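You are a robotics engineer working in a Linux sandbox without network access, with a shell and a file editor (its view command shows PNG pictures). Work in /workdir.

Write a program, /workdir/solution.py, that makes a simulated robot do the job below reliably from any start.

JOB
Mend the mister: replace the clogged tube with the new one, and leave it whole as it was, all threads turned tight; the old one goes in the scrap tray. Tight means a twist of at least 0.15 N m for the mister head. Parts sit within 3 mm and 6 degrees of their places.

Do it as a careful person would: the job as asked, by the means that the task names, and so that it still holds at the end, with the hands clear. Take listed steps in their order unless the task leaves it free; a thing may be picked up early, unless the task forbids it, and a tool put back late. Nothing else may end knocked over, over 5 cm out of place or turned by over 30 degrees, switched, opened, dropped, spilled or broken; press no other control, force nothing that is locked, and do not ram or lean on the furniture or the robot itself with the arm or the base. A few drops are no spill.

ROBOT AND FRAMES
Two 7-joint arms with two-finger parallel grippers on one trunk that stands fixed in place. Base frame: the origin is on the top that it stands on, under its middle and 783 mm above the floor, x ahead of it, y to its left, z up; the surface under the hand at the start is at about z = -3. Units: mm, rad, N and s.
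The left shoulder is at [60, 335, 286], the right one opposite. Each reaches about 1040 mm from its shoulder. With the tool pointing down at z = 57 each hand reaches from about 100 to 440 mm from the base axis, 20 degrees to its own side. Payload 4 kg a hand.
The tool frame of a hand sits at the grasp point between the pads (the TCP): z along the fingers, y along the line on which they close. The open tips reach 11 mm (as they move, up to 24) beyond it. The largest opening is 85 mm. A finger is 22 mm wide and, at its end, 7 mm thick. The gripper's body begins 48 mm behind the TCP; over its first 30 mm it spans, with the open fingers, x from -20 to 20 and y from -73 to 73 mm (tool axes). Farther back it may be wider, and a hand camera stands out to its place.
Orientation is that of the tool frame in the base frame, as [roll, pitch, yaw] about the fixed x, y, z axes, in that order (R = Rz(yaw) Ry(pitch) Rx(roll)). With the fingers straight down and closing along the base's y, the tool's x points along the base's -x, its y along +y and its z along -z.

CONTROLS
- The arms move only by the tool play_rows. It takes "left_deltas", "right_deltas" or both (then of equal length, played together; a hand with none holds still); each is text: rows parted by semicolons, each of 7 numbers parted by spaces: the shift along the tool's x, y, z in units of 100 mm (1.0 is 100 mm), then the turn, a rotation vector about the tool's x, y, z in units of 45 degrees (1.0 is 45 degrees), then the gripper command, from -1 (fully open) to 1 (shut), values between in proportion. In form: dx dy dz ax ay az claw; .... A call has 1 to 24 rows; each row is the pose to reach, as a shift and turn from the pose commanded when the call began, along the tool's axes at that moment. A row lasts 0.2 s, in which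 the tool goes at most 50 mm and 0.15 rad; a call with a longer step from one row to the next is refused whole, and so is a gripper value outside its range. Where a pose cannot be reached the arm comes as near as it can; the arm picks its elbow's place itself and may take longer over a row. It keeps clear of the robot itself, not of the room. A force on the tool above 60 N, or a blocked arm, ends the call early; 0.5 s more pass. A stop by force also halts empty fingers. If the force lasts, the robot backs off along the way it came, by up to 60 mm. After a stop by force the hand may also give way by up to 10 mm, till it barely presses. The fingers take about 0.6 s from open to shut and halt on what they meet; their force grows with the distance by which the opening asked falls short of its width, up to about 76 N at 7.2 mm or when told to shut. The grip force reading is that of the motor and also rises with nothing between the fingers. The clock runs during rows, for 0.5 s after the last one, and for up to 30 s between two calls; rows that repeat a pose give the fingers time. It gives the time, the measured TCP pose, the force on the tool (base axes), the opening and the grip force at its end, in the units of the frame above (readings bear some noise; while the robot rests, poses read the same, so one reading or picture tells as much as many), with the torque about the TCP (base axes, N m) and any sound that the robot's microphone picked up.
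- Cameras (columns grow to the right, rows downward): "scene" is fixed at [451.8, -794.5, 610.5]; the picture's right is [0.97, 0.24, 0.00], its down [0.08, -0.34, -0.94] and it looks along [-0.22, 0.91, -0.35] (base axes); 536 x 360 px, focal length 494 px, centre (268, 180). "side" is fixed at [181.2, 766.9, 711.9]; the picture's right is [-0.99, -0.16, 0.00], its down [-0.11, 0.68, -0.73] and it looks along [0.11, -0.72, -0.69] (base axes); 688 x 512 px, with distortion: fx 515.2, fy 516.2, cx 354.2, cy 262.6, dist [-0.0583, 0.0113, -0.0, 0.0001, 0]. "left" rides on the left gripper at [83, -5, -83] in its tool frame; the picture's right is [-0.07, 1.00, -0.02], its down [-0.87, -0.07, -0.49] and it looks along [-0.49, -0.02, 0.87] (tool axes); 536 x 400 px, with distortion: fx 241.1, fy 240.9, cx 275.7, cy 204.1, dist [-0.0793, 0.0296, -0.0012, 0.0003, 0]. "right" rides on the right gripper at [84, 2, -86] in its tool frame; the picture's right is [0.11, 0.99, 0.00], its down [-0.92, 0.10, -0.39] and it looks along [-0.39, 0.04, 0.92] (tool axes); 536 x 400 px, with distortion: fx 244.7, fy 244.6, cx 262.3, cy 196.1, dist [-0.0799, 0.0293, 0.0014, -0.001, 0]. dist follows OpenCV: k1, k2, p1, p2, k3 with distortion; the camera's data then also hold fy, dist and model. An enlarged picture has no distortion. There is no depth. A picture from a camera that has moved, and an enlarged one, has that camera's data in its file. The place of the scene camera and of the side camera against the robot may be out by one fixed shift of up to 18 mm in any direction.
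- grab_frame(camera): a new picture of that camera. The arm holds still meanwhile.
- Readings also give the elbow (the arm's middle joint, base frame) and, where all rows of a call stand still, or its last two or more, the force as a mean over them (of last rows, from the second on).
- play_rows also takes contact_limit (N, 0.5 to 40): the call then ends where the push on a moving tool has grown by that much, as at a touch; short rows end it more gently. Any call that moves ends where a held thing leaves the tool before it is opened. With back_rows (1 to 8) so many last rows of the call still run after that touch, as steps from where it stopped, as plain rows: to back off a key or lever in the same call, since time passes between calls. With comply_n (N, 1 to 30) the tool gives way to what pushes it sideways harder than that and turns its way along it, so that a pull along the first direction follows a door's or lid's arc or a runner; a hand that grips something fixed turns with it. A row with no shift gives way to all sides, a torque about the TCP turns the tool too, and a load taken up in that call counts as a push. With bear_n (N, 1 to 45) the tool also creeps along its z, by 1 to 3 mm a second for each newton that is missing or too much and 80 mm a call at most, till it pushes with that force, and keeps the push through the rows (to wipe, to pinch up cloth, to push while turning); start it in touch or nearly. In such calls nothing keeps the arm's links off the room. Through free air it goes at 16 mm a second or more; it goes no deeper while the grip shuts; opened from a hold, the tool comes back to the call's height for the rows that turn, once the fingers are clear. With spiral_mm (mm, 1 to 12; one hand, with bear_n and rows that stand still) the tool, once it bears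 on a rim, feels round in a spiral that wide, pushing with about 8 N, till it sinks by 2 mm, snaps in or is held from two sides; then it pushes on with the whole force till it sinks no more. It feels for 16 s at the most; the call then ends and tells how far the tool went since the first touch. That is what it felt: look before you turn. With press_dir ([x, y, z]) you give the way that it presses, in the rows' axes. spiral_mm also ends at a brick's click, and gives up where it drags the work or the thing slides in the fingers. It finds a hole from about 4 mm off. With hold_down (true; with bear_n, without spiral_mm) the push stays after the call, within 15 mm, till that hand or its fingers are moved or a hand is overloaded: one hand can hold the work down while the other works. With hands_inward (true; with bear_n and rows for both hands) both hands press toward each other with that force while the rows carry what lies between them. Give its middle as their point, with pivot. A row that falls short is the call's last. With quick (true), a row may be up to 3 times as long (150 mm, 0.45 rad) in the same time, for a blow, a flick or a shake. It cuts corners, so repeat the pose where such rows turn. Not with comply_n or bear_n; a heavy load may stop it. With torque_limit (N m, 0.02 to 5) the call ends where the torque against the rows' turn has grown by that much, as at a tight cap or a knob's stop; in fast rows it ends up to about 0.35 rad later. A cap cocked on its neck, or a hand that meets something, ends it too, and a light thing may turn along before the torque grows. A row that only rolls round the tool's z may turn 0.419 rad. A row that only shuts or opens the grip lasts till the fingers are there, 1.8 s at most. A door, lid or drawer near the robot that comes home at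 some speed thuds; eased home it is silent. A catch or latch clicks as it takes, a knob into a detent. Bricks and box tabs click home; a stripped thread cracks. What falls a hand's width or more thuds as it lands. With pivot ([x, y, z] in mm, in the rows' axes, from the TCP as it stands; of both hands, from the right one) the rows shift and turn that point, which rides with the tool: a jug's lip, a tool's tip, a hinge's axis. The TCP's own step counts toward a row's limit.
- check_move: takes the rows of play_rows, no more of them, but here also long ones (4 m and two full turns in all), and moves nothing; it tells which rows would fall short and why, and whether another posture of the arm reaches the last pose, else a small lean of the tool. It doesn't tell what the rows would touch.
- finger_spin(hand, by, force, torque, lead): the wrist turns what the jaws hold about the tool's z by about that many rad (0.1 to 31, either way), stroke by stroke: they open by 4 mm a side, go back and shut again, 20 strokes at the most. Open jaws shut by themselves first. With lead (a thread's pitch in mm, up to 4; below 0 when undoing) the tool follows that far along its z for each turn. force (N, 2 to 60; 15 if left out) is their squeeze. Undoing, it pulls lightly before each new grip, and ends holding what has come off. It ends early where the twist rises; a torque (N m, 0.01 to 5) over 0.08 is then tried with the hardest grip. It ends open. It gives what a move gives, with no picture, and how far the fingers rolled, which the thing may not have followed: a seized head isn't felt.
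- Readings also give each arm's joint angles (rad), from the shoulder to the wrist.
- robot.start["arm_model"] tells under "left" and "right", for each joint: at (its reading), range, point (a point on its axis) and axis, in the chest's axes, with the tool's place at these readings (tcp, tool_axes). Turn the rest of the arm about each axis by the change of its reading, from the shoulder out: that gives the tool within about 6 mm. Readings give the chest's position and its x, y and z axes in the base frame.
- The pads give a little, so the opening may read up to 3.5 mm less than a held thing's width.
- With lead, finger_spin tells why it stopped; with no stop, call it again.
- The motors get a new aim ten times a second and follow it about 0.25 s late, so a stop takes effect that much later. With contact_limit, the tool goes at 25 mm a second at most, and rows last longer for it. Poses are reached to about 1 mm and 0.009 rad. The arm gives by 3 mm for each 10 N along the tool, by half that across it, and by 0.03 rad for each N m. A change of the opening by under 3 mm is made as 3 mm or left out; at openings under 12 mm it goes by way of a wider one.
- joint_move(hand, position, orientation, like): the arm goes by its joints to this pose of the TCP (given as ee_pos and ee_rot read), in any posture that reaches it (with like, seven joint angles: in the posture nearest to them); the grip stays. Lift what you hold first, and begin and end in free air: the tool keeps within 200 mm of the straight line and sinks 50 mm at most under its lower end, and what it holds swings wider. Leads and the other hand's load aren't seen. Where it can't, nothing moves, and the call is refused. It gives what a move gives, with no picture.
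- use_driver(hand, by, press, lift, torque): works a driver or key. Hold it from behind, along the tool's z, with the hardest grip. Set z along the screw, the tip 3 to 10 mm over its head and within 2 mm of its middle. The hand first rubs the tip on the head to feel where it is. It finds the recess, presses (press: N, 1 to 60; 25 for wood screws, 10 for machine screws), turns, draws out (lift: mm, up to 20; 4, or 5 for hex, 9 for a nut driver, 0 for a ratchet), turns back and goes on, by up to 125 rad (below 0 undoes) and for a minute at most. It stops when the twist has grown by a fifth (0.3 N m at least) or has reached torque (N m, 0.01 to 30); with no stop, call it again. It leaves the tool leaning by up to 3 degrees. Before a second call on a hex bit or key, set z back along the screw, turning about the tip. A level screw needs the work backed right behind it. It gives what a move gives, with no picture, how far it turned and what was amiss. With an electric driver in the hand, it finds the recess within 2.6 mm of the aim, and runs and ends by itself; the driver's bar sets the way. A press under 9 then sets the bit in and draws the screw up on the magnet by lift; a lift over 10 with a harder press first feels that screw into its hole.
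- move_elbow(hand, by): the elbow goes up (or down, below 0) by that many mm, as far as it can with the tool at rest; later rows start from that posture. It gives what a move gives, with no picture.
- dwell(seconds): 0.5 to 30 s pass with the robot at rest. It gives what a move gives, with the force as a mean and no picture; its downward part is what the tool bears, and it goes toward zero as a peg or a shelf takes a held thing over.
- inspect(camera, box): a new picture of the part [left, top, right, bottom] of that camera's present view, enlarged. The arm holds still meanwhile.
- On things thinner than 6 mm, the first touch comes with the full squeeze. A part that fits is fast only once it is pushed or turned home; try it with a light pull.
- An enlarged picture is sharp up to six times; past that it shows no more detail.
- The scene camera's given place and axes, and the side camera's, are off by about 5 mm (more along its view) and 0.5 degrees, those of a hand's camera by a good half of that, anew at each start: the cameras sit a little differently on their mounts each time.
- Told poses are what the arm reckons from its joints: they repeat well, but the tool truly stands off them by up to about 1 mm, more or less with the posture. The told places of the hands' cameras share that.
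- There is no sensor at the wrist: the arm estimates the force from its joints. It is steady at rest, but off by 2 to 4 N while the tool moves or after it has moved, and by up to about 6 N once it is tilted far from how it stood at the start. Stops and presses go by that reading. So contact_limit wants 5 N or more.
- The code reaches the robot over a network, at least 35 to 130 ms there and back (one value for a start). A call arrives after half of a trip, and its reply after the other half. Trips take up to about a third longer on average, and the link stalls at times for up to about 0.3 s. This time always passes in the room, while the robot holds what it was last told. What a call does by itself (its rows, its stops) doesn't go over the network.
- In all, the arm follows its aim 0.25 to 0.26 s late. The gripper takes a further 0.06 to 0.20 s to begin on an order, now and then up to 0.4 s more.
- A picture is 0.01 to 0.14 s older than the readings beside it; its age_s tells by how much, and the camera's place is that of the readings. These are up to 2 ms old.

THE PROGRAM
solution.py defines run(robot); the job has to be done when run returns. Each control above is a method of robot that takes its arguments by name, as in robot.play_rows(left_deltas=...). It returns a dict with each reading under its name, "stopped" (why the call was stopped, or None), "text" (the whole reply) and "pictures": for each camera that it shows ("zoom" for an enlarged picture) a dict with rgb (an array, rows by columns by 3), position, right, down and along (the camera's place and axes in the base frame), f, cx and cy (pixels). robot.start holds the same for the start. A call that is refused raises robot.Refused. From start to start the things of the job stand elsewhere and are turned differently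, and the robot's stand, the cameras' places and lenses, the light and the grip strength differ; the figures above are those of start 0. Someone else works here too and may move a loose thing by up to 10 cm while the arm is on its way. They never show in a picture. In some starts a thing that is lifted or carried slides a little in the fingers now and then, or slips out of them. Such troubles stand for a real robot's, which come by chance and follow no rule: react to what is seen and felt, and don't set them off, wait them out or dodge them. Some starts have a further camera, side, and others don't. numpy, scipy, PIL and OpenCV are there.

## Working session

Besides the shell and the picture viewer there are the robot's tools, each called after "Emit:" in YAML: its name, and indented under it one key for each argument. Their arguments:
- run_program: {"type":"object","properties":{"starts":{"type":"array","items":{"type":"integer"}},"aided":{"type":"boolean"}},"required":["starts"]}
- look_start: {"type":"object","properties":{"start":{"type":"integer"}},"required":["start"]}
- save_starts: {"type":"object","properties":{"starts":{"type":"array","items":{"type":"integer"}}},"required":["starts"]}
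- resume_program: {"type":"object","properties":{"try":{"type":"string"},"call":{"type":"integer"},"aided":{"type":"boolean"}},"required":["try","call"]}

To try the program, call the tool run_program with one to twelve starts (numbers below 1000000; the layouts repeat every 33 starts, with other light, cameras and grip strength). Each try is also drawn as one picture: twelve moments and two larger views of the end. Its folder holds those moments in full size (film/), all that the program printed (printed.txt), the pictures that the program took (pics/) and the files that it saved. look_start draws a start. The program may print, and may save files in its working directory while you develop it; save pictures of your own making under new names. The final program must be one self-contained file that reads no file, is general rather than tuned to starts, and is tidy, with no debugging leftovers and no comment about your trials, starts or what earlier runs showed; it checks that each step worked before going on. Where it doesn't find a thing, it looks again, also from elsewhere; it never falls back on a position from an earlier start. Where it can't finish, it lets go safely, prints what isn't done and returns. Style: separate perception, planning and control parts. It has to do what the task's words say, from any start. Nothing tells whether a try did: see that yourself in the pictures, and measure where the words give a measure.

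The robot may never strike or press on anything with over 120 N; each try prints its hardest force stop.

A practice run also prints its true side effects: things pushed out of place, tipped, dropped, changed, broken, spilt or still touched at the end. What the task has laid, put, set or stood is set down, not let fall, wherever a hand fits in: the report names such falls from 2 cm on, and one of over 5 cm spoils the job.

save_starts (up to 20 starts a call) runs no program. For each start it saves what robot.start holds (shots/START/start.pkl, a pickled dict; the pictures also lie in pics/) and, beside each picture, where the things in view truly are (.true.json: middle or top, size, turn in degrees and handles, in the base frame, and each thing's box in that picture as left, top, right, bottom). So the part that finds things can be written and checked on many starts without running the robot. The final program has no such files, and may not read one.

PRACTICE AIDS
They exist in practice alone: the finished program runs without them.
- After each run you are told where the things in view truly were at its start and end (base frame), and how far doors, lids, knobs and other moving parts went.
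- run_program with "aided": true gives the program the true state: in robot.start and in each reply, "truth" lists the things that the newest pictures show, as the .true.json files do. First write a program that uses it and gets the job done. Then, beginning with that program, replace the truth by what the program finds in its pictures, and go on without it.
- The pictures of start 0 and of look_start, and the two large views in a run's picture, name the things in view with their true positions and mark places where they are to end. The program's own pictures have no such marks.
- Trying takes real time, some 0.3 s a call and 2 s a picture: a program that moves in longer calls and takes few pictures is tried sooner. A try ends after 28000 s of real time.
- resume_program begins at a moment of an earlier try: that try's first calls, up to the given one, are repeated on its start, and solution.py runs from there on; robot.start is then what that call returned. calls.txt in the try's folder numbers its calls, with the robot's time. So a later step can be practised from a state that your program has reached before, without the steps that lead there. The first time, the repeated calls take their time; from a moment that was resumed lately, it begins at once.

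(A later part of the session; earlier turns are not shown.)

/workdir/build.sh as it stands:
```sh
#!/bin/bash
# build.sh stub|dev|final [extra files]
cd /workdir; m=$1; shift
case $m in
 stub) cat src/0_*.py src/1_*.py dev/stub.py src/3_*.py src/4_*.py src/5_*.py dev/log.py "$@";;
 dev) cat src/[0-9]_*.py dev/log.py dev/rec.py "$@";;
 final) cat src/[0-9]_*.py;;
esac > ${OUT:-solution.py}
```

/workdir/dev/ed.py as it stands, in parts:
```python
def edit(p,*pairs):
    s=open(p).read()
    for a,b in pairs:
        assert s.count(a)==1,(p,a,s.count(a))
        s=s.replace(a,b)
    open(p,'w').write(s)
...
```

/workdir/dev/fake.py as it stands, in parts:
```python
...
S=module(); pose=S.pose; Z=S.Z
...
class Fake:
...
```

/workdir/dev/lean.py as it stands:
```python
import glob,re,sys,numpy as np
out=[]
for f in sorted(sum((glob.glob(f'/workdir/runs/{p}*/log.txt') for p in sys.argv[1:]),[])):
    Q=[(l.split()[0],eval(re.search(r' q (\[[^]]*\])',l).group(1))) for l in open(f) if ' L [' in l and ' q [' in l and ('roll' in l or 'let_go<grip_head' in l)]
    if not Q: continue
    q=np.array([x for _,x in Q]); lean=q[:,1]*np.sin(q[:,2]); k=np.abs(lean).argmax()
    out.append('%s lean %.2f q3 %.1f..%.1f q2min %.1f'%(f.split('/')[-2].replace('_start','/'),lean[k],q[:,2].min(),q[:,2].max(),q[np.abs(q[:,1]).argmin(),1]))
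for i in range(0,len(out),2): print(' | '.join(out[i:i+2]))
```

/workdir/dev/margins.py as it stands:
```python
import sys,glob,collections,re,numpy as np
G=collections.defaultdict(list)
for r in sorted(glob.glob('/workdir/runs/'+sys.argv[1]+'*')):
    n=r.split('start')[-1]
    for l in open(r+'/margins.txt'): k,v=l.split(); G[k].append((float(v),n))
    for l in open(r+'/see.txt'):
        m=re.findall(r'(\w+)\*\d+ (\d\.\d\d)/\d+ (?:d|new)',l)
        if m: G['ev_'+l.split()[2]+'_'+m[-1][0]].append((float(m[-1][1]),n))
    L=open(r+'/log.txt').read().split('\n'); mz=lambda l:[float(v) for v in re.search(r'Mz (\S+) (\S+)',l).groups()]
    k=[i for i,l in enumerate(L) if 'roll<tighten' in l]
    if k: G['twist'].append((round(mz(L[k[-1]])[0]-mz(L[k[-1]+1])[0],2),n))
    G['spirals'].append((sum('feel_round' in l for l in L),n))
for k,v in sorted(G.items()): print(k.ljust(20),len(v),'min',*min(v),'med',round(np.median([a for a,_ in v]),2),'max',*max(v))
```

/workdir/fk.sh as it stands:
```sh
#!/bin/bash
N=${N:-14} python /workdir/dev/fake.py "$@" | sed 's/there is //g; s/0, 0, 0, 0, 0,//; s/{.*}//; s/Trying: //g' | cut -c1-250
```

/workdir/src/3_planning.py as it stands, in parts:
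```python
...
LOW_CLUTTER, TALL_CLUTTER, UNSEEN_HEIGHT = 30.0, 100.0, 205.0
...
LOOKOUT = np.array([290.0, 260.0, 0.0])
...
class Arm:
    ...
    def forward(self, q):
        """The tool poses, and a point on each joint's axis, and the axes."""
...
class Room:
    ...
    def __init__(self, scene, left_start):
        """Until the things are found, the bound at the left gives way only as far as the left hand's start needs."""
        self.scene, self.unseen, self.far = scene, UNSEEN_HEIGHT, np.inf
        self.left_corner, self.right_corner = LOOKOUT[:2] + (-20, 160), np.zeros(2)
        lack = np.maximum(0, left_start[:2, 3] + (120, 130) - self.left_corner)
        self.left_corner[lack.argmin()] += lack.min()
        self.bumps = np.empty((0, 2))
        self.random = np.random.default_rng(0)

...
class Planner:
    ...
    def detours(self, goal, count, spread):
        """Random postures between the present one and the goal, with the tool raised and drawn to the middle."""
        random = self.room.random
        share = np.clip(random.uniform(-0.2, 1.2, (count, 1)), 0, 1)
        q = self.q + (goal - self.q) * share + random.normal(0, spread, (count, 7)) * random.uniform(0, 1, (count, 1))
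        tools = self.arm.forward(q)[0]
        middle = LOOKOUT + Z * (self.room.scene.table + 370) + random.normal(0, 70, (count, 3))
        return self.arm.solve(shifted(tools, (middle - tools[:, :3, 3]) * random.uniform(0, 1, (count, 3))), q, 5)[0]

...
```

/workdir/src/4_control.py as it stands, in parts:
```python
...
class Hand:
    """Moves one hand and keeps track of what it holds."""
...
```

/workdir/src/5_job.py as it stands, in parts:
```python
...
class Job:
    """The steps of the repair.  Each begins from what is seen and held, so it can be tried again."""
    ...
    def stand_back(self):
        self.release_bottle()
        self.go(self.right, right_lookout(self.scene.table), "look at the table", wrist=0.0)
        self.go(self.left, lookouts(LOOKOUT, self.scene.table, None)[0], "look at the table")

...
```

View /tmp/top.png

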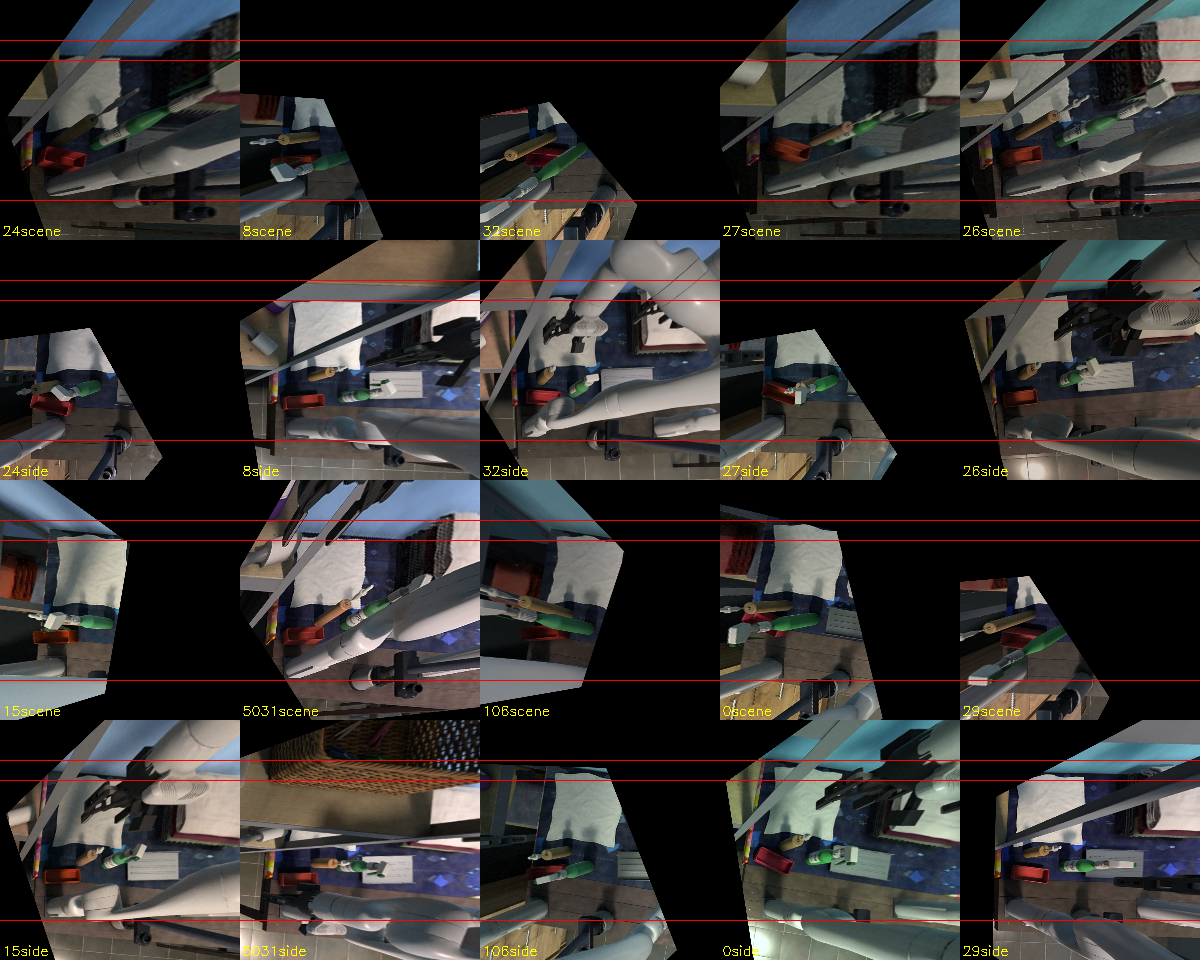

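```bash
cd /workdir && grep -l "right.*leant\|right.*touch" runs/*/log.txt | head; cat > /tmp/t3.py <<'E'
import sys; sys.path.insert(0,'/workdir/dev')
import os,glob; os.makedirs('/tmp/fake/t',exist_ok=True); os.chdir('/tmp/fake/t')
from fake import *
np.set_printoptions(precision=2,suppress=True,linewidth=200)
old=S.Hand.travel
for n in (0,15,26,6647,5031):
  for far in (np.inf,660,):
    f=Fake(n); job=S.Job(f); job.scene.table=f.z; job.room.far=far
    def tr(h,way,rows):
        if h.side=='right':
            T,P,_=h.arm.forward(way); print(n,far,rows is not None); print(np.hstack([way,T[:,:3,3].round(),P[:,3].round()]))
        old(h,way,rows)
    S.Hand.travel=tr
    if far<1e4 or n==0: job.stand_back()
E
python /tmp/t3.py
```

```text
0 inf False
[[   0.93    0.47    0.05    1.04   -0.02    1.63    2.25  371.     69.    370.    178.   -179.    660.  ]
 [   0.04    0.27    0.      2.27    1.93   -1.29   -0.63  300.    -40.    302.    171.   -330.    692.  ]]
0 660 False
[[   0.93    0.47    0.05    1.04   -0.02    1.63    2.25  371.     69.    370.    178.   -179.    660.  ]
 [   1.01    0.43    0.04    1.38    0.47    1.1     1.31  474.     66.    325.    157.   -185.    669.  ]
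 [   0.71    0.28    0.14    1.85    1.37   -0.46    0.23  515.    132.    391.    153.   -257.    690.  ]
 [   0.04    0.27    0.      2.27    1.93   -1.29   -0.63  300.    -40.    302.    171.   -330.    692.  ]]
15 660 False
[[   0.71    0.58   -0.08    0.89    0.04    1.67    2.37  458.     40.    360.    239.   -184.    637.  ]
 [   0.87    0.46   -0.05    1.34    0.52    1.12    1.37  514.     40.    322.    185.   -190.    662.  ]
 [   0.71    0.47   -0.13    1.72    1.27   -0.55    0.01  420.    274.    376.    208.   -211.    661.  ]
 [   0.05    0.27    0.      2.27    1.93   -1.28   -0.62  300.    -40.    300.    173.   -331.    691.  ]]
26 660 False
[[   0.72    0.55    0.      0.93    0.      1.67    2.42  459.     20.    366.    228.   -191.    646.  ]
 [   0.9     0.45    0.01    1.36    0.49    1.12    1.4   513.     23.    322.    177.   -192.    666.  ]
 [   0.72    0.47   -0.11    1.72    1.25   -0.54    0.03  424.    274.    375.    205.   -209.    662.  ]
 [   0.04    0.27    0.      2.27    1.93   -1.28   -0.62  300.    -40.    299.    174.   -330.    691.  ]]
6647 660 False
[[   0.42    0.4    -0.27    1.13    0.1     1.62    2.48  454.    -69.    380.    211.   -268.    674.  ]
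 [   0.7     0.36   -0.23    1.48    0.58    1.11    1.38  501.    -17.    328.    176.   -240.    680.  ]
 [   0.59    0.27    0.01    1.86    1.38   -0.4     0.31  524.    114.    390.    156.   -272.    691.  ]
 [   0.05    0.26    0.      2.27    1.93   -1.29   -0.64  300.    -40.    304.    169.   -330.    692.  ]]
5031 660 False
[[   0.9     0.44    0.02    1.11   -0.01    1.59    2.27  373.     52.    363.    177.   -193.    666.  ]
 [   0.99    0.41    0.01    1.42    0.48    1.09    1.32  471.     57.    322.    156.   -193.    672.  ]
 [   0.7     0.28    0.13    1.87    1.37   -0.46    0.24  508.    130.    385.    152.   -259.    690.  ]
 [   0.05    0.27    0.      2.27    1.93   -1.28   -0.62  300.    -40.    300.    173.   -330.    691.  ]]
```

```bash
cd /workdir && cat > /tmp/e.py <<'E'
import sys; sys.path.insert(0,'/workdir/dev')
from ed import edit
edit('src/3_planning.py',
('''with the tool raised and drawn to the middle."""''','''with the tool raised and drawn in before its shoulder."""'''),
('''        middle = LOOKOUT + Z * (self.room.scene.table + 370) + random.normal(0, 70, (count, 3))
''','''        middle = random.normal(np.copysign(LOOKOUT, self.arm.shoulder) + Z * (self.room.scene.table + 370), 70, (count, 3))
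'''))
E
python /tmp/e.py; python /tmp/t3.py;  python /tmp/t2.py 660 | head -6
```

```text
0 inf False
[[   0.93    0.47    0.05    1.04   -0.02    1.63    2.25  371.     69.    370.    178.   -179.    660.  ]
 [   0.04    0.27    0.      2.27    1.93   -1.29   -0.63  300.    -40.    302.    171.   -330.    692.  ]]
0 660 False
[[   0.93    0.47    0.05    1.04   -0.02    1.63    2.25  371.     69.    370.    178.   -179.    660.  ]
 [   0.74    0.12    0.04    1.81    0.44    0.87    1.53  474.   -111.    325.    101.   -300.    704.  ]
 [   0.04    0.27    0.      2.27    1.93   -1.29   -0.63  300.    -40.    302.    171.   -330.    692.  ]]
15 660 False
[[   0.71    0.58   -0.08    0.89    0.04    1.67    2.37  458.     40.    360.    239.   -184.    637.  ]
 [   0.55    0.18   -0.07    1.74    0.46    0.88    1.61  514.   -137.    322.    128.   -296.    700.  ]
 [   0.43    0.05   -0.      2.38    0.83   -0.46    0.65  454.    -38.    320.     83.   -326.    706.  ]
 [   0.05    0.27    0.      2.27    1.93   -1.28   -0.62  300.    -40.    300.    173.   -331.    691.  ]]
26 660 False
[[   0.72    0.55    0.      0.93    0.      1.67    2.42  459.     20.    366.    228.   -191.    646.  ]
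 [   0.58    0.17   -0.      1.76    0.45    0.88    1.64  513.   -155.    322.    122.   -295.    701.  ]
 [   0.45    0.04    0.03    2.39    0.8    -0.46    0.69  456.    -47.    319.     79.   -327.    706.  ]
 [   0.04    0.27    0.      2.27    1.93   -1.28   -0.62  300.    -40.    299.    174.   -330.    691.  ]]
6647 660 False
[[   0.42    0.4    -0.27    1.13    0.1     1.62    2.48  454.    -69.    380.    211.   -268.    674.  ]
 [   0.28    0.1    -0.24    1.82    0.44    0.87    1.75  501.   -195.    328.    100.   -324.    705.  ]
 [   0.29    0.01   -0.08    2.4     0.95   -0.48    0.58  445.    -55.    324.     65.   -334.    707.  ]
 [   0.05    0.26    0.      2.27    1.93   -1.29   -0.64  300.    -40.    304.    169.   -330.    692.  ]]
5031 660 False
[[   0.9     0.44    0.02    1.11   -0.01    1.59    2.27  373.     52.    363.    177.   -193.    666.  ]
 [   0.7     0.11    0.02    1.83    0.43    0.87    1.56  471.   -121.    322.     97.   -306.    704.  ]
 [   0.05    0.27    0.      2.27    1.93   -1.28   -0.62  300.    -40.    300.    173.   -330.    691.  ]]
101
[[   0.    3.  548. -327.  -13.  253.  596.    2.  396.  108.  335.  278.  646.]
 [  10.    3.  551. -327.   32.  259.  604.    2.  396.  159.  368.  307.  656.]
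 [ 142.    4.  576. -327.   92.  268.  666.    2.  399.  185.  438.  319.  705.]
 [6912.    4.  626. -327.  132.  273.  700.    2.  454.  186.  525.  323.  736.]
 [7242.    4.  636. -327.  147.  275.  724.    4.  538.  186.  727.  324.  748.]]
```

```bash
cd /workdir && cat > /tmp/e.py <<'E'
import sys; sys.path.insert(0,'/workdir/dev')
from ed import edit
edit('src/3_planning.py',
('''        """Until the things are found, the bound at the left gives way only as far as the left hand's start needs."""
        self.scene, self.unseen, self.far = scene, UNSEEN_HEIGHT, np.inf
''','''        """Until the things are found, the space lies high and near the robot, just wide enough for the left hand's start."""
        self.scene, self.unseen, self.far = scene, UNSEEN_HEIGHT, LOOKOUT[0] + 360
'''))
E
python /tmp/e.py; python /tmp/t2.py | head -6; python /tmp/t.py | cut -c1-200 | head -3; ./fk.sh "list(range(33))+[5031]"; ./build.sh dev
```

```text
101
[[   0.    3.  548. -327.  -13.  253.  596.    2.  396.  108.  335.  278.  646.]
 [  10.    3.  551. -327.   32.  259.  604.    2.  396.  159.  368.  307.  656.]
 [ 142.    4.  576. -327.   92.  268.  666.    2.  399.  185.  438.  319.  705.]
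 [6912.    4.  626. -327.  132.  273.  700.    2.  454.  186.  525.  323.  736.]
 [7242.    4.  630. -327.  147.  275.  724.    4.  538.  186.  727.  324.  748.]]
None 0 0 [299.3 420. ] joint [[179.0, 652.0, 310.0], [177.0, 340.0, 426.0], [228.0, 268.0, 405.0], [290.0, 260.0, 330.0]] rack gap 102.0 84.0
69 340 400 [301.8 420. ] joint [[182.0, 652.0, 400.0], [212.0, 491.0, 423.0], [194.0, 409.0, 425.0], [226.0, 267.0, 406.0], [290.0, 260.0, 330.0]] rack gap 99.0 58.0
60 340 310 [350. 420.] joint [[230.0, 629.0, 310.0], [209.0, 434.0, 348.0], [290.0, 260.0, 330.0]] rack gap 51.0 21.0
34 runs 0 with trouble 0 failed
t [361.  374.5 388.  397. ]; cpu [10. 12. 15. 17.]; swings [15. 21. 27. 31.]; drop [10.  17.5 24.  30. ]; lean [0.04  0.105 0.167 0.31 ]; Counter()
```

Emit:
run_program:
  starts: [5031,6713,6714,7209]

```text
start 5031: the program ran to its end; ended at 452 s after 226 calls; force stops 0; side effects: none; picture: runs/041_start5031/film.png
truly, at the start (base frame, mm): mister bottle middle [280.0, 70.0, 58.0], turned -154.0 degrees; new tube middle [292.0, 201.0, 69.0], turned 23.0 degrees; mister head middle [268.0, 76.0, 138.0], turned -26.0 degrees; scrap top [212.0, 307.0, 0.0], turned -88.0 degrees; lint roller middle [407.0, 606.0, 141.0], turned -75.0 degrees; tube holder middle [292.0, 201.0, 37.0], turned -110.0 degrees; white napkin middle [543.0, 152.0, -4.0], its own corners [[368.0, 345.0, -4.0], [356.0, -2.0, -4.0], [699.0, -27.0, -3.0], [711.0, 320.0, -3.0]], 100% lying open; iron rest middle [262.0, -151.0, 8.0], turned -89.0 degrees
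truly, at the end (base frame, mm): mister bottle middle [283.0, 68.0, 58.0], turned -161.0 degrees; new tube middle [284.0, 68.0, 73.0], turned 73.0 degrees; mister head middle [294.0, 77.0, 137.0], turned -139.0 degrees; clogged tube middle [206.0, 312.0, 10.0], turned -109.0 degrees; scrap top [212.0, 307.0, 0.0], turned -88.0 degrees; iron rest middle [262.0, -151.0, 8.0], turned -89.0 degrees; tube holder middle [293.0, 200.0, 37.0], turned -110.0 degrees; white napkin middle [543.0, 152.0, -4.0], its own corners [[368.0, 345.0, -4.0], [356.0, -2.0, -4.0], [699.0, -27.0, -3.0], [711.0, 320.0, -3.0]], 100% lying open; scrap tray middle [212.0, 307.0, 12.0], turned -88.0 degrees; green scarf middle [496.0, -360.0, 48.0], its own corners [[398.0, -180.0, 45.0], [366.0, -524.0, 46.0], [371.0, -522.0, 48.0], [403.0, -182.0, 47.0]], 28% lying open; maroon wrap middle [501.0, -363.0, 61.0], its own corners [[404.0, -181.0, 56.0], [371.0, -540.0, 57.0], [376.0, -533.0, 62.0], [408.0, -183.0, 62.0]], 29% lying open; cream shawl middle [525.0, -348.0, 81.0], its own corners [[418.0, -182.0, 78.0], [388.0, -490.0, 79.0], [393.0, -488.0, 85.0], [423.0, -185.0, 84.0]], 28% lying open; striped towel middle [515.0, -363.0, 34.0], its own corners [[403.0, -175.0, 30.0], [371.0, -528.0, 31.0], [376.0, -528.0, 36.0], [409.0, -177.0, 35.0]], 27% lying open; navy towel middle [528.0, -354.0, 9.0], its own corners [[419.0, -169.0, 6.0], [389.0, -513.0, 6.0], [394.0, -514.0, 13.0], [424.0, -172.0, 13.0]], 28% lying open
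The mister head came tight at 0.64 N m.
Done: the new tube is in, the head is tight and the clogged tube lies in the scrap tray.

start 6713: the program ran to its end; ended at 417 s after 216 calls; force stops 0; side effects: none; picture: runs/041_start6713/film.png
truly, at the start (base frame, mm): mister bottle middle [323.0, -6.0, 58.0], turned -162.0 degrees; new tube middle [380.0, 119.0, 69.0], turned -90.0 degrees; mister head middle [316.0, -17.0, 135.0], turned 58.0 degrees; scrap top [246.0, 253.0, 3.0], turned -85.0 degrees; tube holder middle [380.0, 119.0, 39.0], turned -90.0 degrees; laundry detergent middle [701.0, 487.0, 258.0], turned -104.0 degrees; lint roller middle [571.0, 573.0, 141.0], turned -76.0 degrees; white napkin middle [573.0, 58.0, 0.0], its own corners [[421.0, 270.0, 0.0], [370.0, -74.0, -1.0], [708.0, -137.0, 0.0], [759.0, 206.0, 0.0]], 100% lying open; scrap tray middle [246.0, 253.0, 14.0], turned -85.0 degrees; iron rest middle [249.0, -195.0, 13.0], turned -102.0 degrees
truly, at the end (base frame, mm): mister bottle middle [323.0, -5.0, 58.0], turned -166.0 degrees; new tube middle [323.0, -5.0, 73.0], turned -119.0 degrees; mister head middle [323.0, 9.0, 134.0], turned -91.0 degrees; clogged tube middle [248.0, 265.0, 12.0], turned -171.0 degrees; scrap top [246.0, 253.0, 3.0], turned -85.0 degrees; iron rest middle [249.0, -195.0, 13.0], turned -102.0 degrees; tube holder middle [380.0, 119.0, 39.0], turned -90.0 degrees; white napkin middle [573.0, 58.0, 0.0], its own corners [[421.0, 270.0, 0.0], [370.0, -74.0, -1.0], [708.0, -137.0, 0.0], [759.0, 206.0, 0.0]], 100% lying open; scrap tray middle [246.0, 253.0, 14.0], turned -85.0 degrees; green scarf middle [469.0, -445.0, 51.0], its own corners [[392.0, -255.0,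 48.0], [321.0, -593.0, 49.0], [326.0, -591.0, 51.0], [397.0, -257.0, 51.0]], 28% lying open; cream shawl middle [499.0, -436.0, 84.0], its own corners [[412.0, -260.0, 82.0], [346.0, -562.0, 82.0], [352.0, -561.0, 88.0], [416.0, -262.0, 88.0]], 28% lying open; maroon wrap middle [473.0, -449.0, 64.0], its own corners [[397.0, -256.0, 60.0], [324.0, -609.0, 61.0], [330.0, -604.0, 66.0], [402.0, -259.0, 65.0]], 29% lying open; striped towel middle [487.0, -450.0, 37.0], its own corners [[398.0, -251.0, 33.0], [326.0, -597.0, 34.0], [331.0, -599.0, 40.0], [403.0, -254.0, 39.0]], 27% lying open; navy towel middle [501.0, -443.0, 13.0], its own corners [[414.0, -247.0, 9.0], [345.0, -584.0, 9.0], [350.0, -586.0, 16.0], [419.0, -250.0, 16.0]], 28% lying open
The mister head came tight at 1.07 N m.
Done: the new tube is in, the head is tight and the clogged tube lies in the scrap tray.

start 6714: the program ran to its end; ended at 416 s after 203 calls; force stops 0; side effects: none; picture: runs/041_start6714/film.png
truly, at the start (base frame, mm): mister bottle middle [280.0, 70.0, 58.0], turned -154.0 degrees; new tube middle [292.0, 201.0, 69.0], turned 23.0 degrees; mister head middle [268.0, 76.0, 138.0], turned -26.0 degrees; scrap top [212.0, 307.0, 0.0], turned -88.0 degrees; lint roller middle [407.0, 606.0, 141.0], turned -75.0 degrees; tube holder middle [292.0, 201.0, 37.0], turned -110.0 degrees; scrap tray middle [212.0, 307.0, 12.0], turned -88.0 degrees; white napkin middle [543.0, 152.0, -4.0], its own corners [[368.0, 345.0, -4.0], [356.0, -2.0, -4.0], [699.0, -27.0, -3.0], [711.0, 320.0, -3.0]], 100% lying open; iron rest middle [262.0, -151.0, 8.0], turned -89.0 degrees; cream shawl middle [525.0, -348.0, 81.0], its own corners [[418.0, -182.0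, 78.0], [388.0, -490.0, 79.0], [393.0, -488.0, 85.0], [423.0, -185.0, 84.0]], 28% lying open; laundry detergent middle [634.0, 591.0, 255.0], turned -109.0 degrees
truly, at the end (base frame, mm): mister bottle middle [281.0, 70.0, 58.0], turned -159.0 degrees; new tube middle [281.0, 69.0, 73.0], turned 74.0 degrees; mister head middle [292.0, 79.0, 137.0], turned -141.0 degrees; clogged tube middle [221.0, 315.0, 10.0], turned -180.0 degrees; scrap top [212.0, 307.0, 0.0], turned -88.0 degrees; iron rest middle [262.0, -151.0, 8.0], turned -89.0 degrees; tube holder middle [292.0, 201.0, 37.0], turned -110.0 degrees; white napkin middle [543.0, 152.0, -4.0], its own corners [[368.0, 345.0, -4.0], [356.0, -2.0, -4.0], [699.0, -27.0, -3.0], [711.0, 320.0, -3.0]], 100% lying open; scrap tray middle [212.0, 307.0, 12.0], turned -88.0 degrees; green scarf middle [496.0, -360.0, 48.0], its own corners [[398.0, -180.0, 45.0], [366.0, -524.0, 46.0], [371.0, -522.0, 48.0], [403.0, -182.0, 47.0]], 28% lying open; maroon wrap middle [501.0, -363.0, 61.0], its own corners [[404.0, -181.0, 56.0], [371.0, -540.0, 57.0], [376.0, -533.0, 62.0], [408.0, -183.0, 62.0]], 29% lying open; cream shawl middle [525.0, -348.0, 81.0], its own corners [[418.0, -182.0, 78.0], [388.0, -490.0, 79.0], [393.0, -488.0, 85.0], [423.0, -185.0, 84.0]], 28% lying open; striped towel middle [515.0, -363.0, 34.0], its own corners [[403.0, -175.0, 30.0], [371.0, -528.0, 31.0], [376.0, -528.0, 36.0], [409.0, -177.0, 35.0]], 27% lying open; navy towel middle [528.0, -354.0, 9.0], its own corners [[419.0, -169.0, 6.0], [389.0, -513.0, 6.0], [394.0, -514.0, 13.0], [424.0, -172.0, 13.0]], 28% lying open
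The mister head came tight at 0.64 N m.
Done: the new tube is in, the head is tight and the clogged tube lies in the scrap tray.

start 7209: the program ran to its end; ended at 422 s after 206 calls; force stops 0; side effects: none; picture: runs/041_start7209/film.png
truly, at the start (base frame, mm): mister bottle middle [280.0, 70.0, 58.0], turned -154.0 degrees; new tube middle [292.0, 201.0, 69.0], turned 23.0 degrees; mister head middle [268.0, 76.0, 138.0], turned -26.0 degrees; scrap top [212.0, 307.0, 0.0], turned -88.0 degrees; tube holder middle [292.0, 201.0, 37.0], turned -110.0 degrees; scrap tray middle [212.0, 307.0, 12.0], turned -88.0 degrees; lint roller middle [407.0, 606.0, 141.0], turned -75.0 degrees; white napkin middle [543.0, 152.0, -4.0], its own corners [[368.0, 345.0, -4.0], [356.0, -2.0, -4.0], [699.0, -27.0, -3.0], [711.0, 320.0, -3.0]], 100% lying open; iron rest middle [262.0, -151.0, 8.0], turned -89.0 degrees
truly, at the end (base frame, mm): mister bottle middle [282.0, 69.0, 58.0], turned -161.0 degrees; new tube middle [281.0, 69.0, 73.0], turned 58.0 degrees; mister head middle [292.0, 78.0, 137.0], turned -138.0 degrees; clogged tube middle [203.0, 313.0, 10.0], turned -2.0 degrees; scrap top [212.0, 307.0, 0.0], turned -88.0 degrees; iron rest middle [262.0, -151.0, 8.0], turned -89.0 degrees; tube holder middle [293.0, 201.0, 37.0], turned -110.0 degrees; white napkin middle [543.0, 152.0, -4.0], its own corners [[368.0, 345.0, -4.0], [356.0, -2.0, -4.0], [699.0, -27.0, -3.0], [711.0, 320.0, -3.0]], 100% lying open; scrap tray middle [212.0, 307.0, 12.0], turned -88.0 degrees; green scarf middle [496.0, -360.0, 48.0], its own corners [[398.0, -180.0, 45.0], [366.0, -524.0, 46.0], [371.0, -522.0, 48.0], [403.0, -182.0, 47.0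]], 28% lying open; maroon wrap middle [501.0, -363.0, 61.0], its own corners [[404.0, -181.0, 56.0], [371.0, -540.0, 57.0], [376.0, -533.0, 62.0], [408.0, -183.0, 62.0]], 29% lying open; cream shawl middle [525.0, -348.0, 81.0], its own corners [[418.0, -182.0, 78.0], [388.0, -490.0, 79.0], [393.0, -488.0, 85.0], [423.0, -185.0, 84.0]], 28% lying open; striped towel middle [515.0, -363.0, 34.0], its own corners [[403.0, -175.0, 30.0], [371.0, -528.0, 31.0], [376.0, -528.0, 36.0], [409.0, -177.0, 35.0]], 27% lying open; navy towel middle [528.0, -354.0, 9.0], its own corners [[419.0, -169.0, 6.0], [389.0, -513.0, 6.0], [394.0, -514.0, 13.0], [424.0, -172.0, 13.0]], 28% lying open
The mister head came tight at 0.89 N m.
Done: the new tube is in, the head is tight and the clogged tube lies in the scrap tray.
```

```bash
cd /workdir; python dev/margins.py 041 | cut -c1-250; python dev/lean.py 041 | cut -c1-200; grep -c "leant\|hardest press" runs/041*/log.txt; head -10 runs/041_start5031/log.txt | cut -c1-200; head -6 runs/041_start6714/log.txt | cut -c1-200
```

```text
ev_check_clo         4 min 0.54 6714 med 0.6 max 0.64 7209
ev_check_head        8 min 0.35 6714 med 0.48 max 0.57 6713
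ev_check_new         4 min 0.56 6713 med 0.59 max 0.6 6714
ev_locat_bottle      16 min 0.49 6713 med 0.66 max 0.81 6713
ev_locat_clo         12 min 0.42 7209 med 0.56 max 0.72 6713
ev_locat_head        52 min 0.42 6714 med 0.64 max 0.72 6713
ev_locat_holder      4 min 0.51 6714 med 0.52 max 0.62 6713
ev_locat_mister      4 min 0.45 6713 med 0.55 max 0.58 7209
ev_locat_new         12 min 0.43 5031 med 0.66 max 0.74 6713
ev_locat_tray        8 min 0.56 6714 med 0.61 max 0.7 6713
gripoff_bot          4 min 0.3 6713 med 0.4 max 0.7 7209
gripoff_clo          4 min 0.3 6713 med 0.45 max 0.7 7209
gripoff_mis          36 min 0.1 7209 med 0.4 max 1.0 7209
gripoff_new          4 min 0.3 6713 med 0.55 max 0.7 5031
lower10_mis          4 min -0.4 5031 med 0.35 max 3.0 6713
lower1_clo           4 min -1.0 6713 med -0.75 max -0.6 5031
lower4_mis           4 min -0.4 6714 med 0.3 max 5.6 5031
lower4_new           4 min 0.9 5031 med 1.05 max 1.9 6714
seated10_tilt        4 min 0.0 6714 med 0.05 max 0.1 6713
seated10_xy          4 min 0.4 5031 med 0.75 max 0.9 7209
seated10_z           4 min 0.1 7209 med 0.35 max 0.4 6714
seated115_tilt       4 min 0.0 7209 med 0.1 max 0.2 6714
seated115_xy         4 min 0.5 5031 med 1.15 max 2.0 6713
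seated115_z          4 min -0.5 7209 med -0.1 max 0.4 6713
seated124_tilt       4 min 0.0 5031 med 0.0 max 0.0 7209
seated124_xy         4 min 0.2 6714 med 1.0 max 1.3 5031
seated124_z          4 min -8.2 6714 med -7.8 max -6.2 6713
spirals              4 min 0 6713 med 0.0 max 1 5031
tray                 52 min 7.8 6714 med 10.1 max 13.8 5031
twist                4 min 0.65 6714 med 0.88 max 1.09 6713
width_bot            4 min -4.6 6713 med -1.2 max -1.2 7209
width_clo            4 min -0.3 6713 med -0.25 max -0.1 6714
width_mis            36 min -0.6 6714 med -0.3 max 0.2 6714
width_new            4 min -0.3 7209 med -0.15 max -0.0 6713
041/5031 lean -0.14 q3 -0.6..0.3 q2min 0.1 | 041/6713 lean 0.28 q3 -0.7..0.6 q2min 0.4
041/6714 lean -0.12 q3 -0.4..0.3 q2min 0.1 | 041/7209 lean -0.12 q3 -0.4..0.3 q2min 0.2
runs/041_start5031/log.txt:0
runs/041_start6713/log.txt:0
runs/041_start6714/log.txt:0
runs/041_start7209/log.txt:0
1 t 3.2 joint move_joints<swing<travel<travel [] R [470.8, -121.1, 322.1] F [1.6, 0.5, 1.5] Mz -0.18 -0.03 w 85.2 q [0.8, 0.1, 0.1, 1.8, 0.4, 0.9, 1.6]  
2 t 7.2 joint move_joints<swing<swing<travel [] R [577.8, -66.2, 334.5] F [2.2, -1.3, 0.8] Mz 0.19 -0.01 w 85.2 q [0.4, 0.2, 0.0, 2.1, 1.2, -0.2, 0.5]  
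3 t 11.1 joint move_joints<swing<swing<travel [] R [299.8, -40.1, 299.7] F [4.4, 0.2, -1.1] Mz 0.59 -0.01 w 85.2 q [0.1, 0.3, 0.0, 2.3, 1.9, -1.3, -0.6]  
4 t 11.9 play_ move<settle<go<stand_back [1] R [299.9, -39.9, 299.6] F [4.3, 0.1, -1.2] Mz 0.55 -0.02 w 85.2 q [0.1, 0.3, 0.0, 2.3, 1.9, -1.3, -0.6]  
5 t 15.4 joint move_joints<swing<travel<travel [] L [176.9, 339.5, 426.0] F [0.1, -0.6, -0.5] Mz 0.07 0.61 w 85.2 q [-1.2, -0.6, -0.3, 1.8, -0.2, 1.9, -2.0]  
6 t 20.2 joint move_joints<swing<travel<travel [] L [228.1, 268.4, 405.5] F [-0.8, -0.5, -0.7] Mz 0.04 0.59 w 85.2 q [-0.3, -0.3, -0.4, 1.8, -0.1, 1.7, -0.5]  
7 t 22.0 joint move_joints<swing<travel<travel [] L [290.0, 260.2, 329.8] F [-1.0, -1.1, -1.0] Mz -0.07 0.6 w 85.2 q [-0.1, -0.2, -0.3, 1.9, -0.0, 1.4, -0.2]  
8 t 22.8 play_ move<settle<go<stand_back [1] L [289.9, 259.8, 330.1] F [-1.0, -0.9, -0.8] Mz -0.04 0.56 w 85.2 q [-0.1, -0.2, -0.3, 1.9, -0.0, 1.4, -0.2]  
11 t 38.2 play_ travel<travel<go<reach [8] R [286.5, -2.4, 77.1] F [3.0, 0.6, -1.5] Mz 0.43 -0.04 w 85.2 q [0.1, 1.2, -0.1, 2.4, 1.4, -1.3, 0.5]  
12 t 39.0 play_ move<settle<go<reach [1] R [286.6, -2.5, 77.5] F [3.5, 0.6, -1.6] Mz 0.49 -0.03 w 85.2 q [0.1, 1.2, -0.1, 2.4, 1.4, -1.3, 0.5]  
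1 t 3.3 joint move_joints<swing<travel<travel [] R [507.9, -169.1, 322.9] F [0.8, -1.9, -0.4] Mz 0.08 -0.01 w 85.0 q [0.5, 0.1, -0.0, 1.8, 0.4, 0.9, 1.7]  
2 t 7.9 joint move_joints<swing<travel<travel [] R [450.2, -49.2, 319.8] F [0.1, -5.1, -2.6] Mz 0.3 0.0 w 85.0 q [0.2, 0.0, -0.2, 2.4, 0.9, -0.5, 0.6]  
3 t 12.3 joint move_joints<swing<travel<travel [] R [300.2, -40.0, 299.5] F [-1.5, -4.2, -2.0] Mz -0.26 -0.01 w 85.0 q [0.0, 0.3, -0.0, 2.3, 1.9, -1.3, -0.6]  
4 t 13.0 play_ move<settle<go<stand_back [1] R [300.2, -39.8, 299.6] F [-1.6, -4.2, -1.8] Mz -0.28 0.0 w 85.0 q [0.0, 0.3, -0.0, 2.3, 1.9, -1.3, -0.6]  
5 t 18.5 play_ travel<travel<go<stand_back [24] L [291.0, 264.7, 341.3] F [-0.4, -0.5, 2.2] Mz -0.08 -0.26 w 85.0 q [0.7, -0.2, 0.3, 1.9, 0.1, 1.4, -0.1]  
6 t 19.7 play_ travel<travel<go<stand_back [3] L [290.1, 260.1, 330.1] F [1.4, -0.9, 1.6] Mz 0.06 -0.23 w 85.0 q [0.7, -0.2, 0.3, 1.9, 0.1, 1.4, -0.4]  
```

View /workdir/runs/041_start5031/film.png

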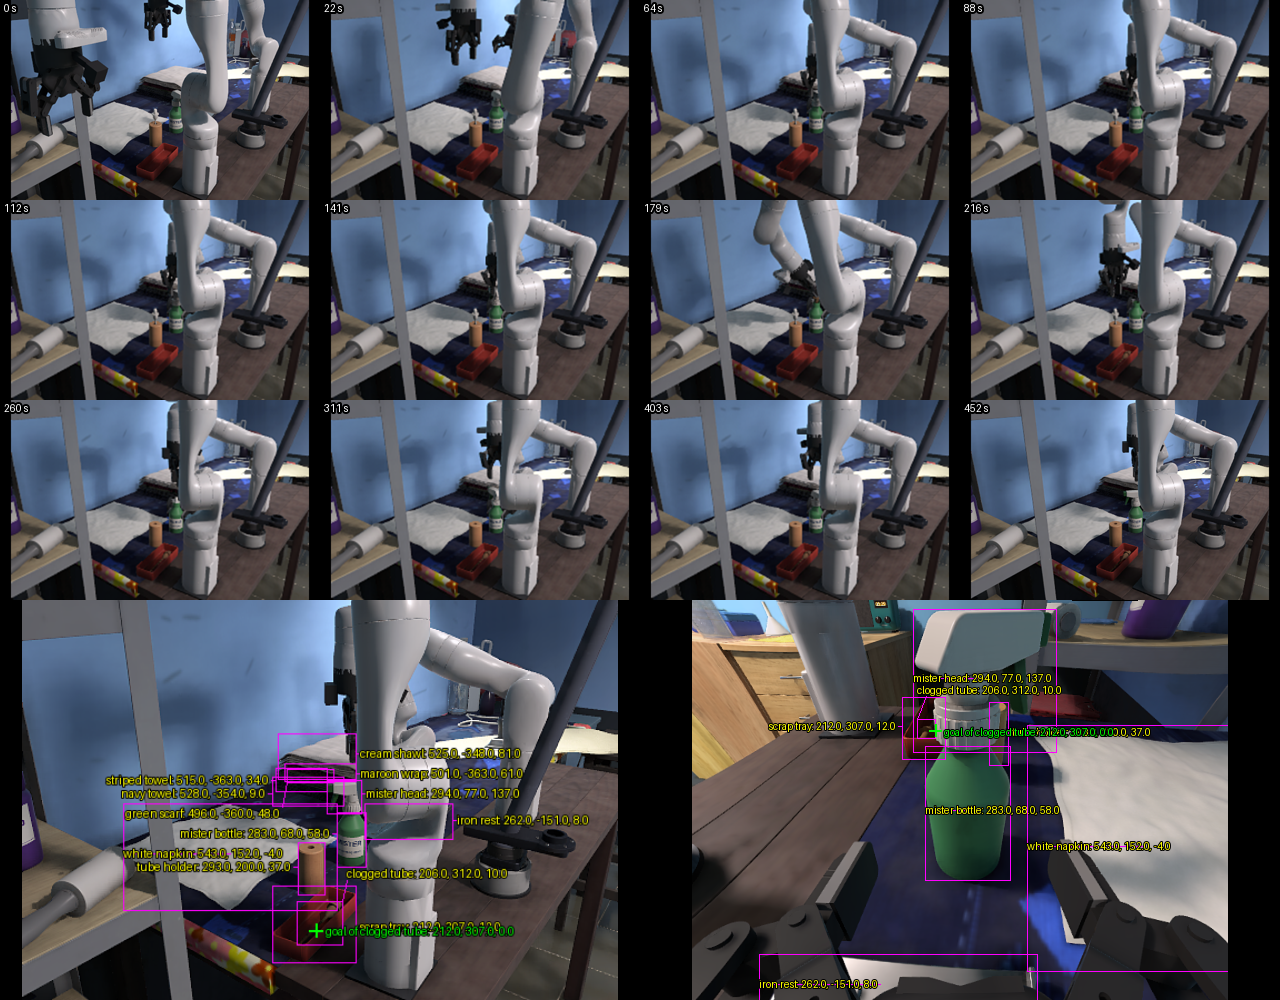

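```bash
cd /workdir && ./build.sh final && cp solution.py dev/final_042.py && python -m py_compile solution.py && (python -m pyflakes solution.py 2>/dev/null; true); wc -l solution.py; grep -n -i "open(\|pickle\|truth\|imwrite\|debug\|start [0-9]\|trial\|earlier" solution.py; grep -n "print(" solution.py; awk 'length>135' solution.py | wc -l
```

```text
1803 solution.py
1721:                    print(f"The mister head came tight at {left.twist - slack:.2f} N m.")
1779:            print(f"The hands are not clear: {trouble}.")
1798:                print(f"Trying to {name}: {trouble}.")
1801:            print("Not done: " + "; ".join(name for name, *_ in steps[number:]) + ".")
1803:    print("Done: the new tube is in, the head is tight and the clogged tube lies in the scrap tray.")
1
```

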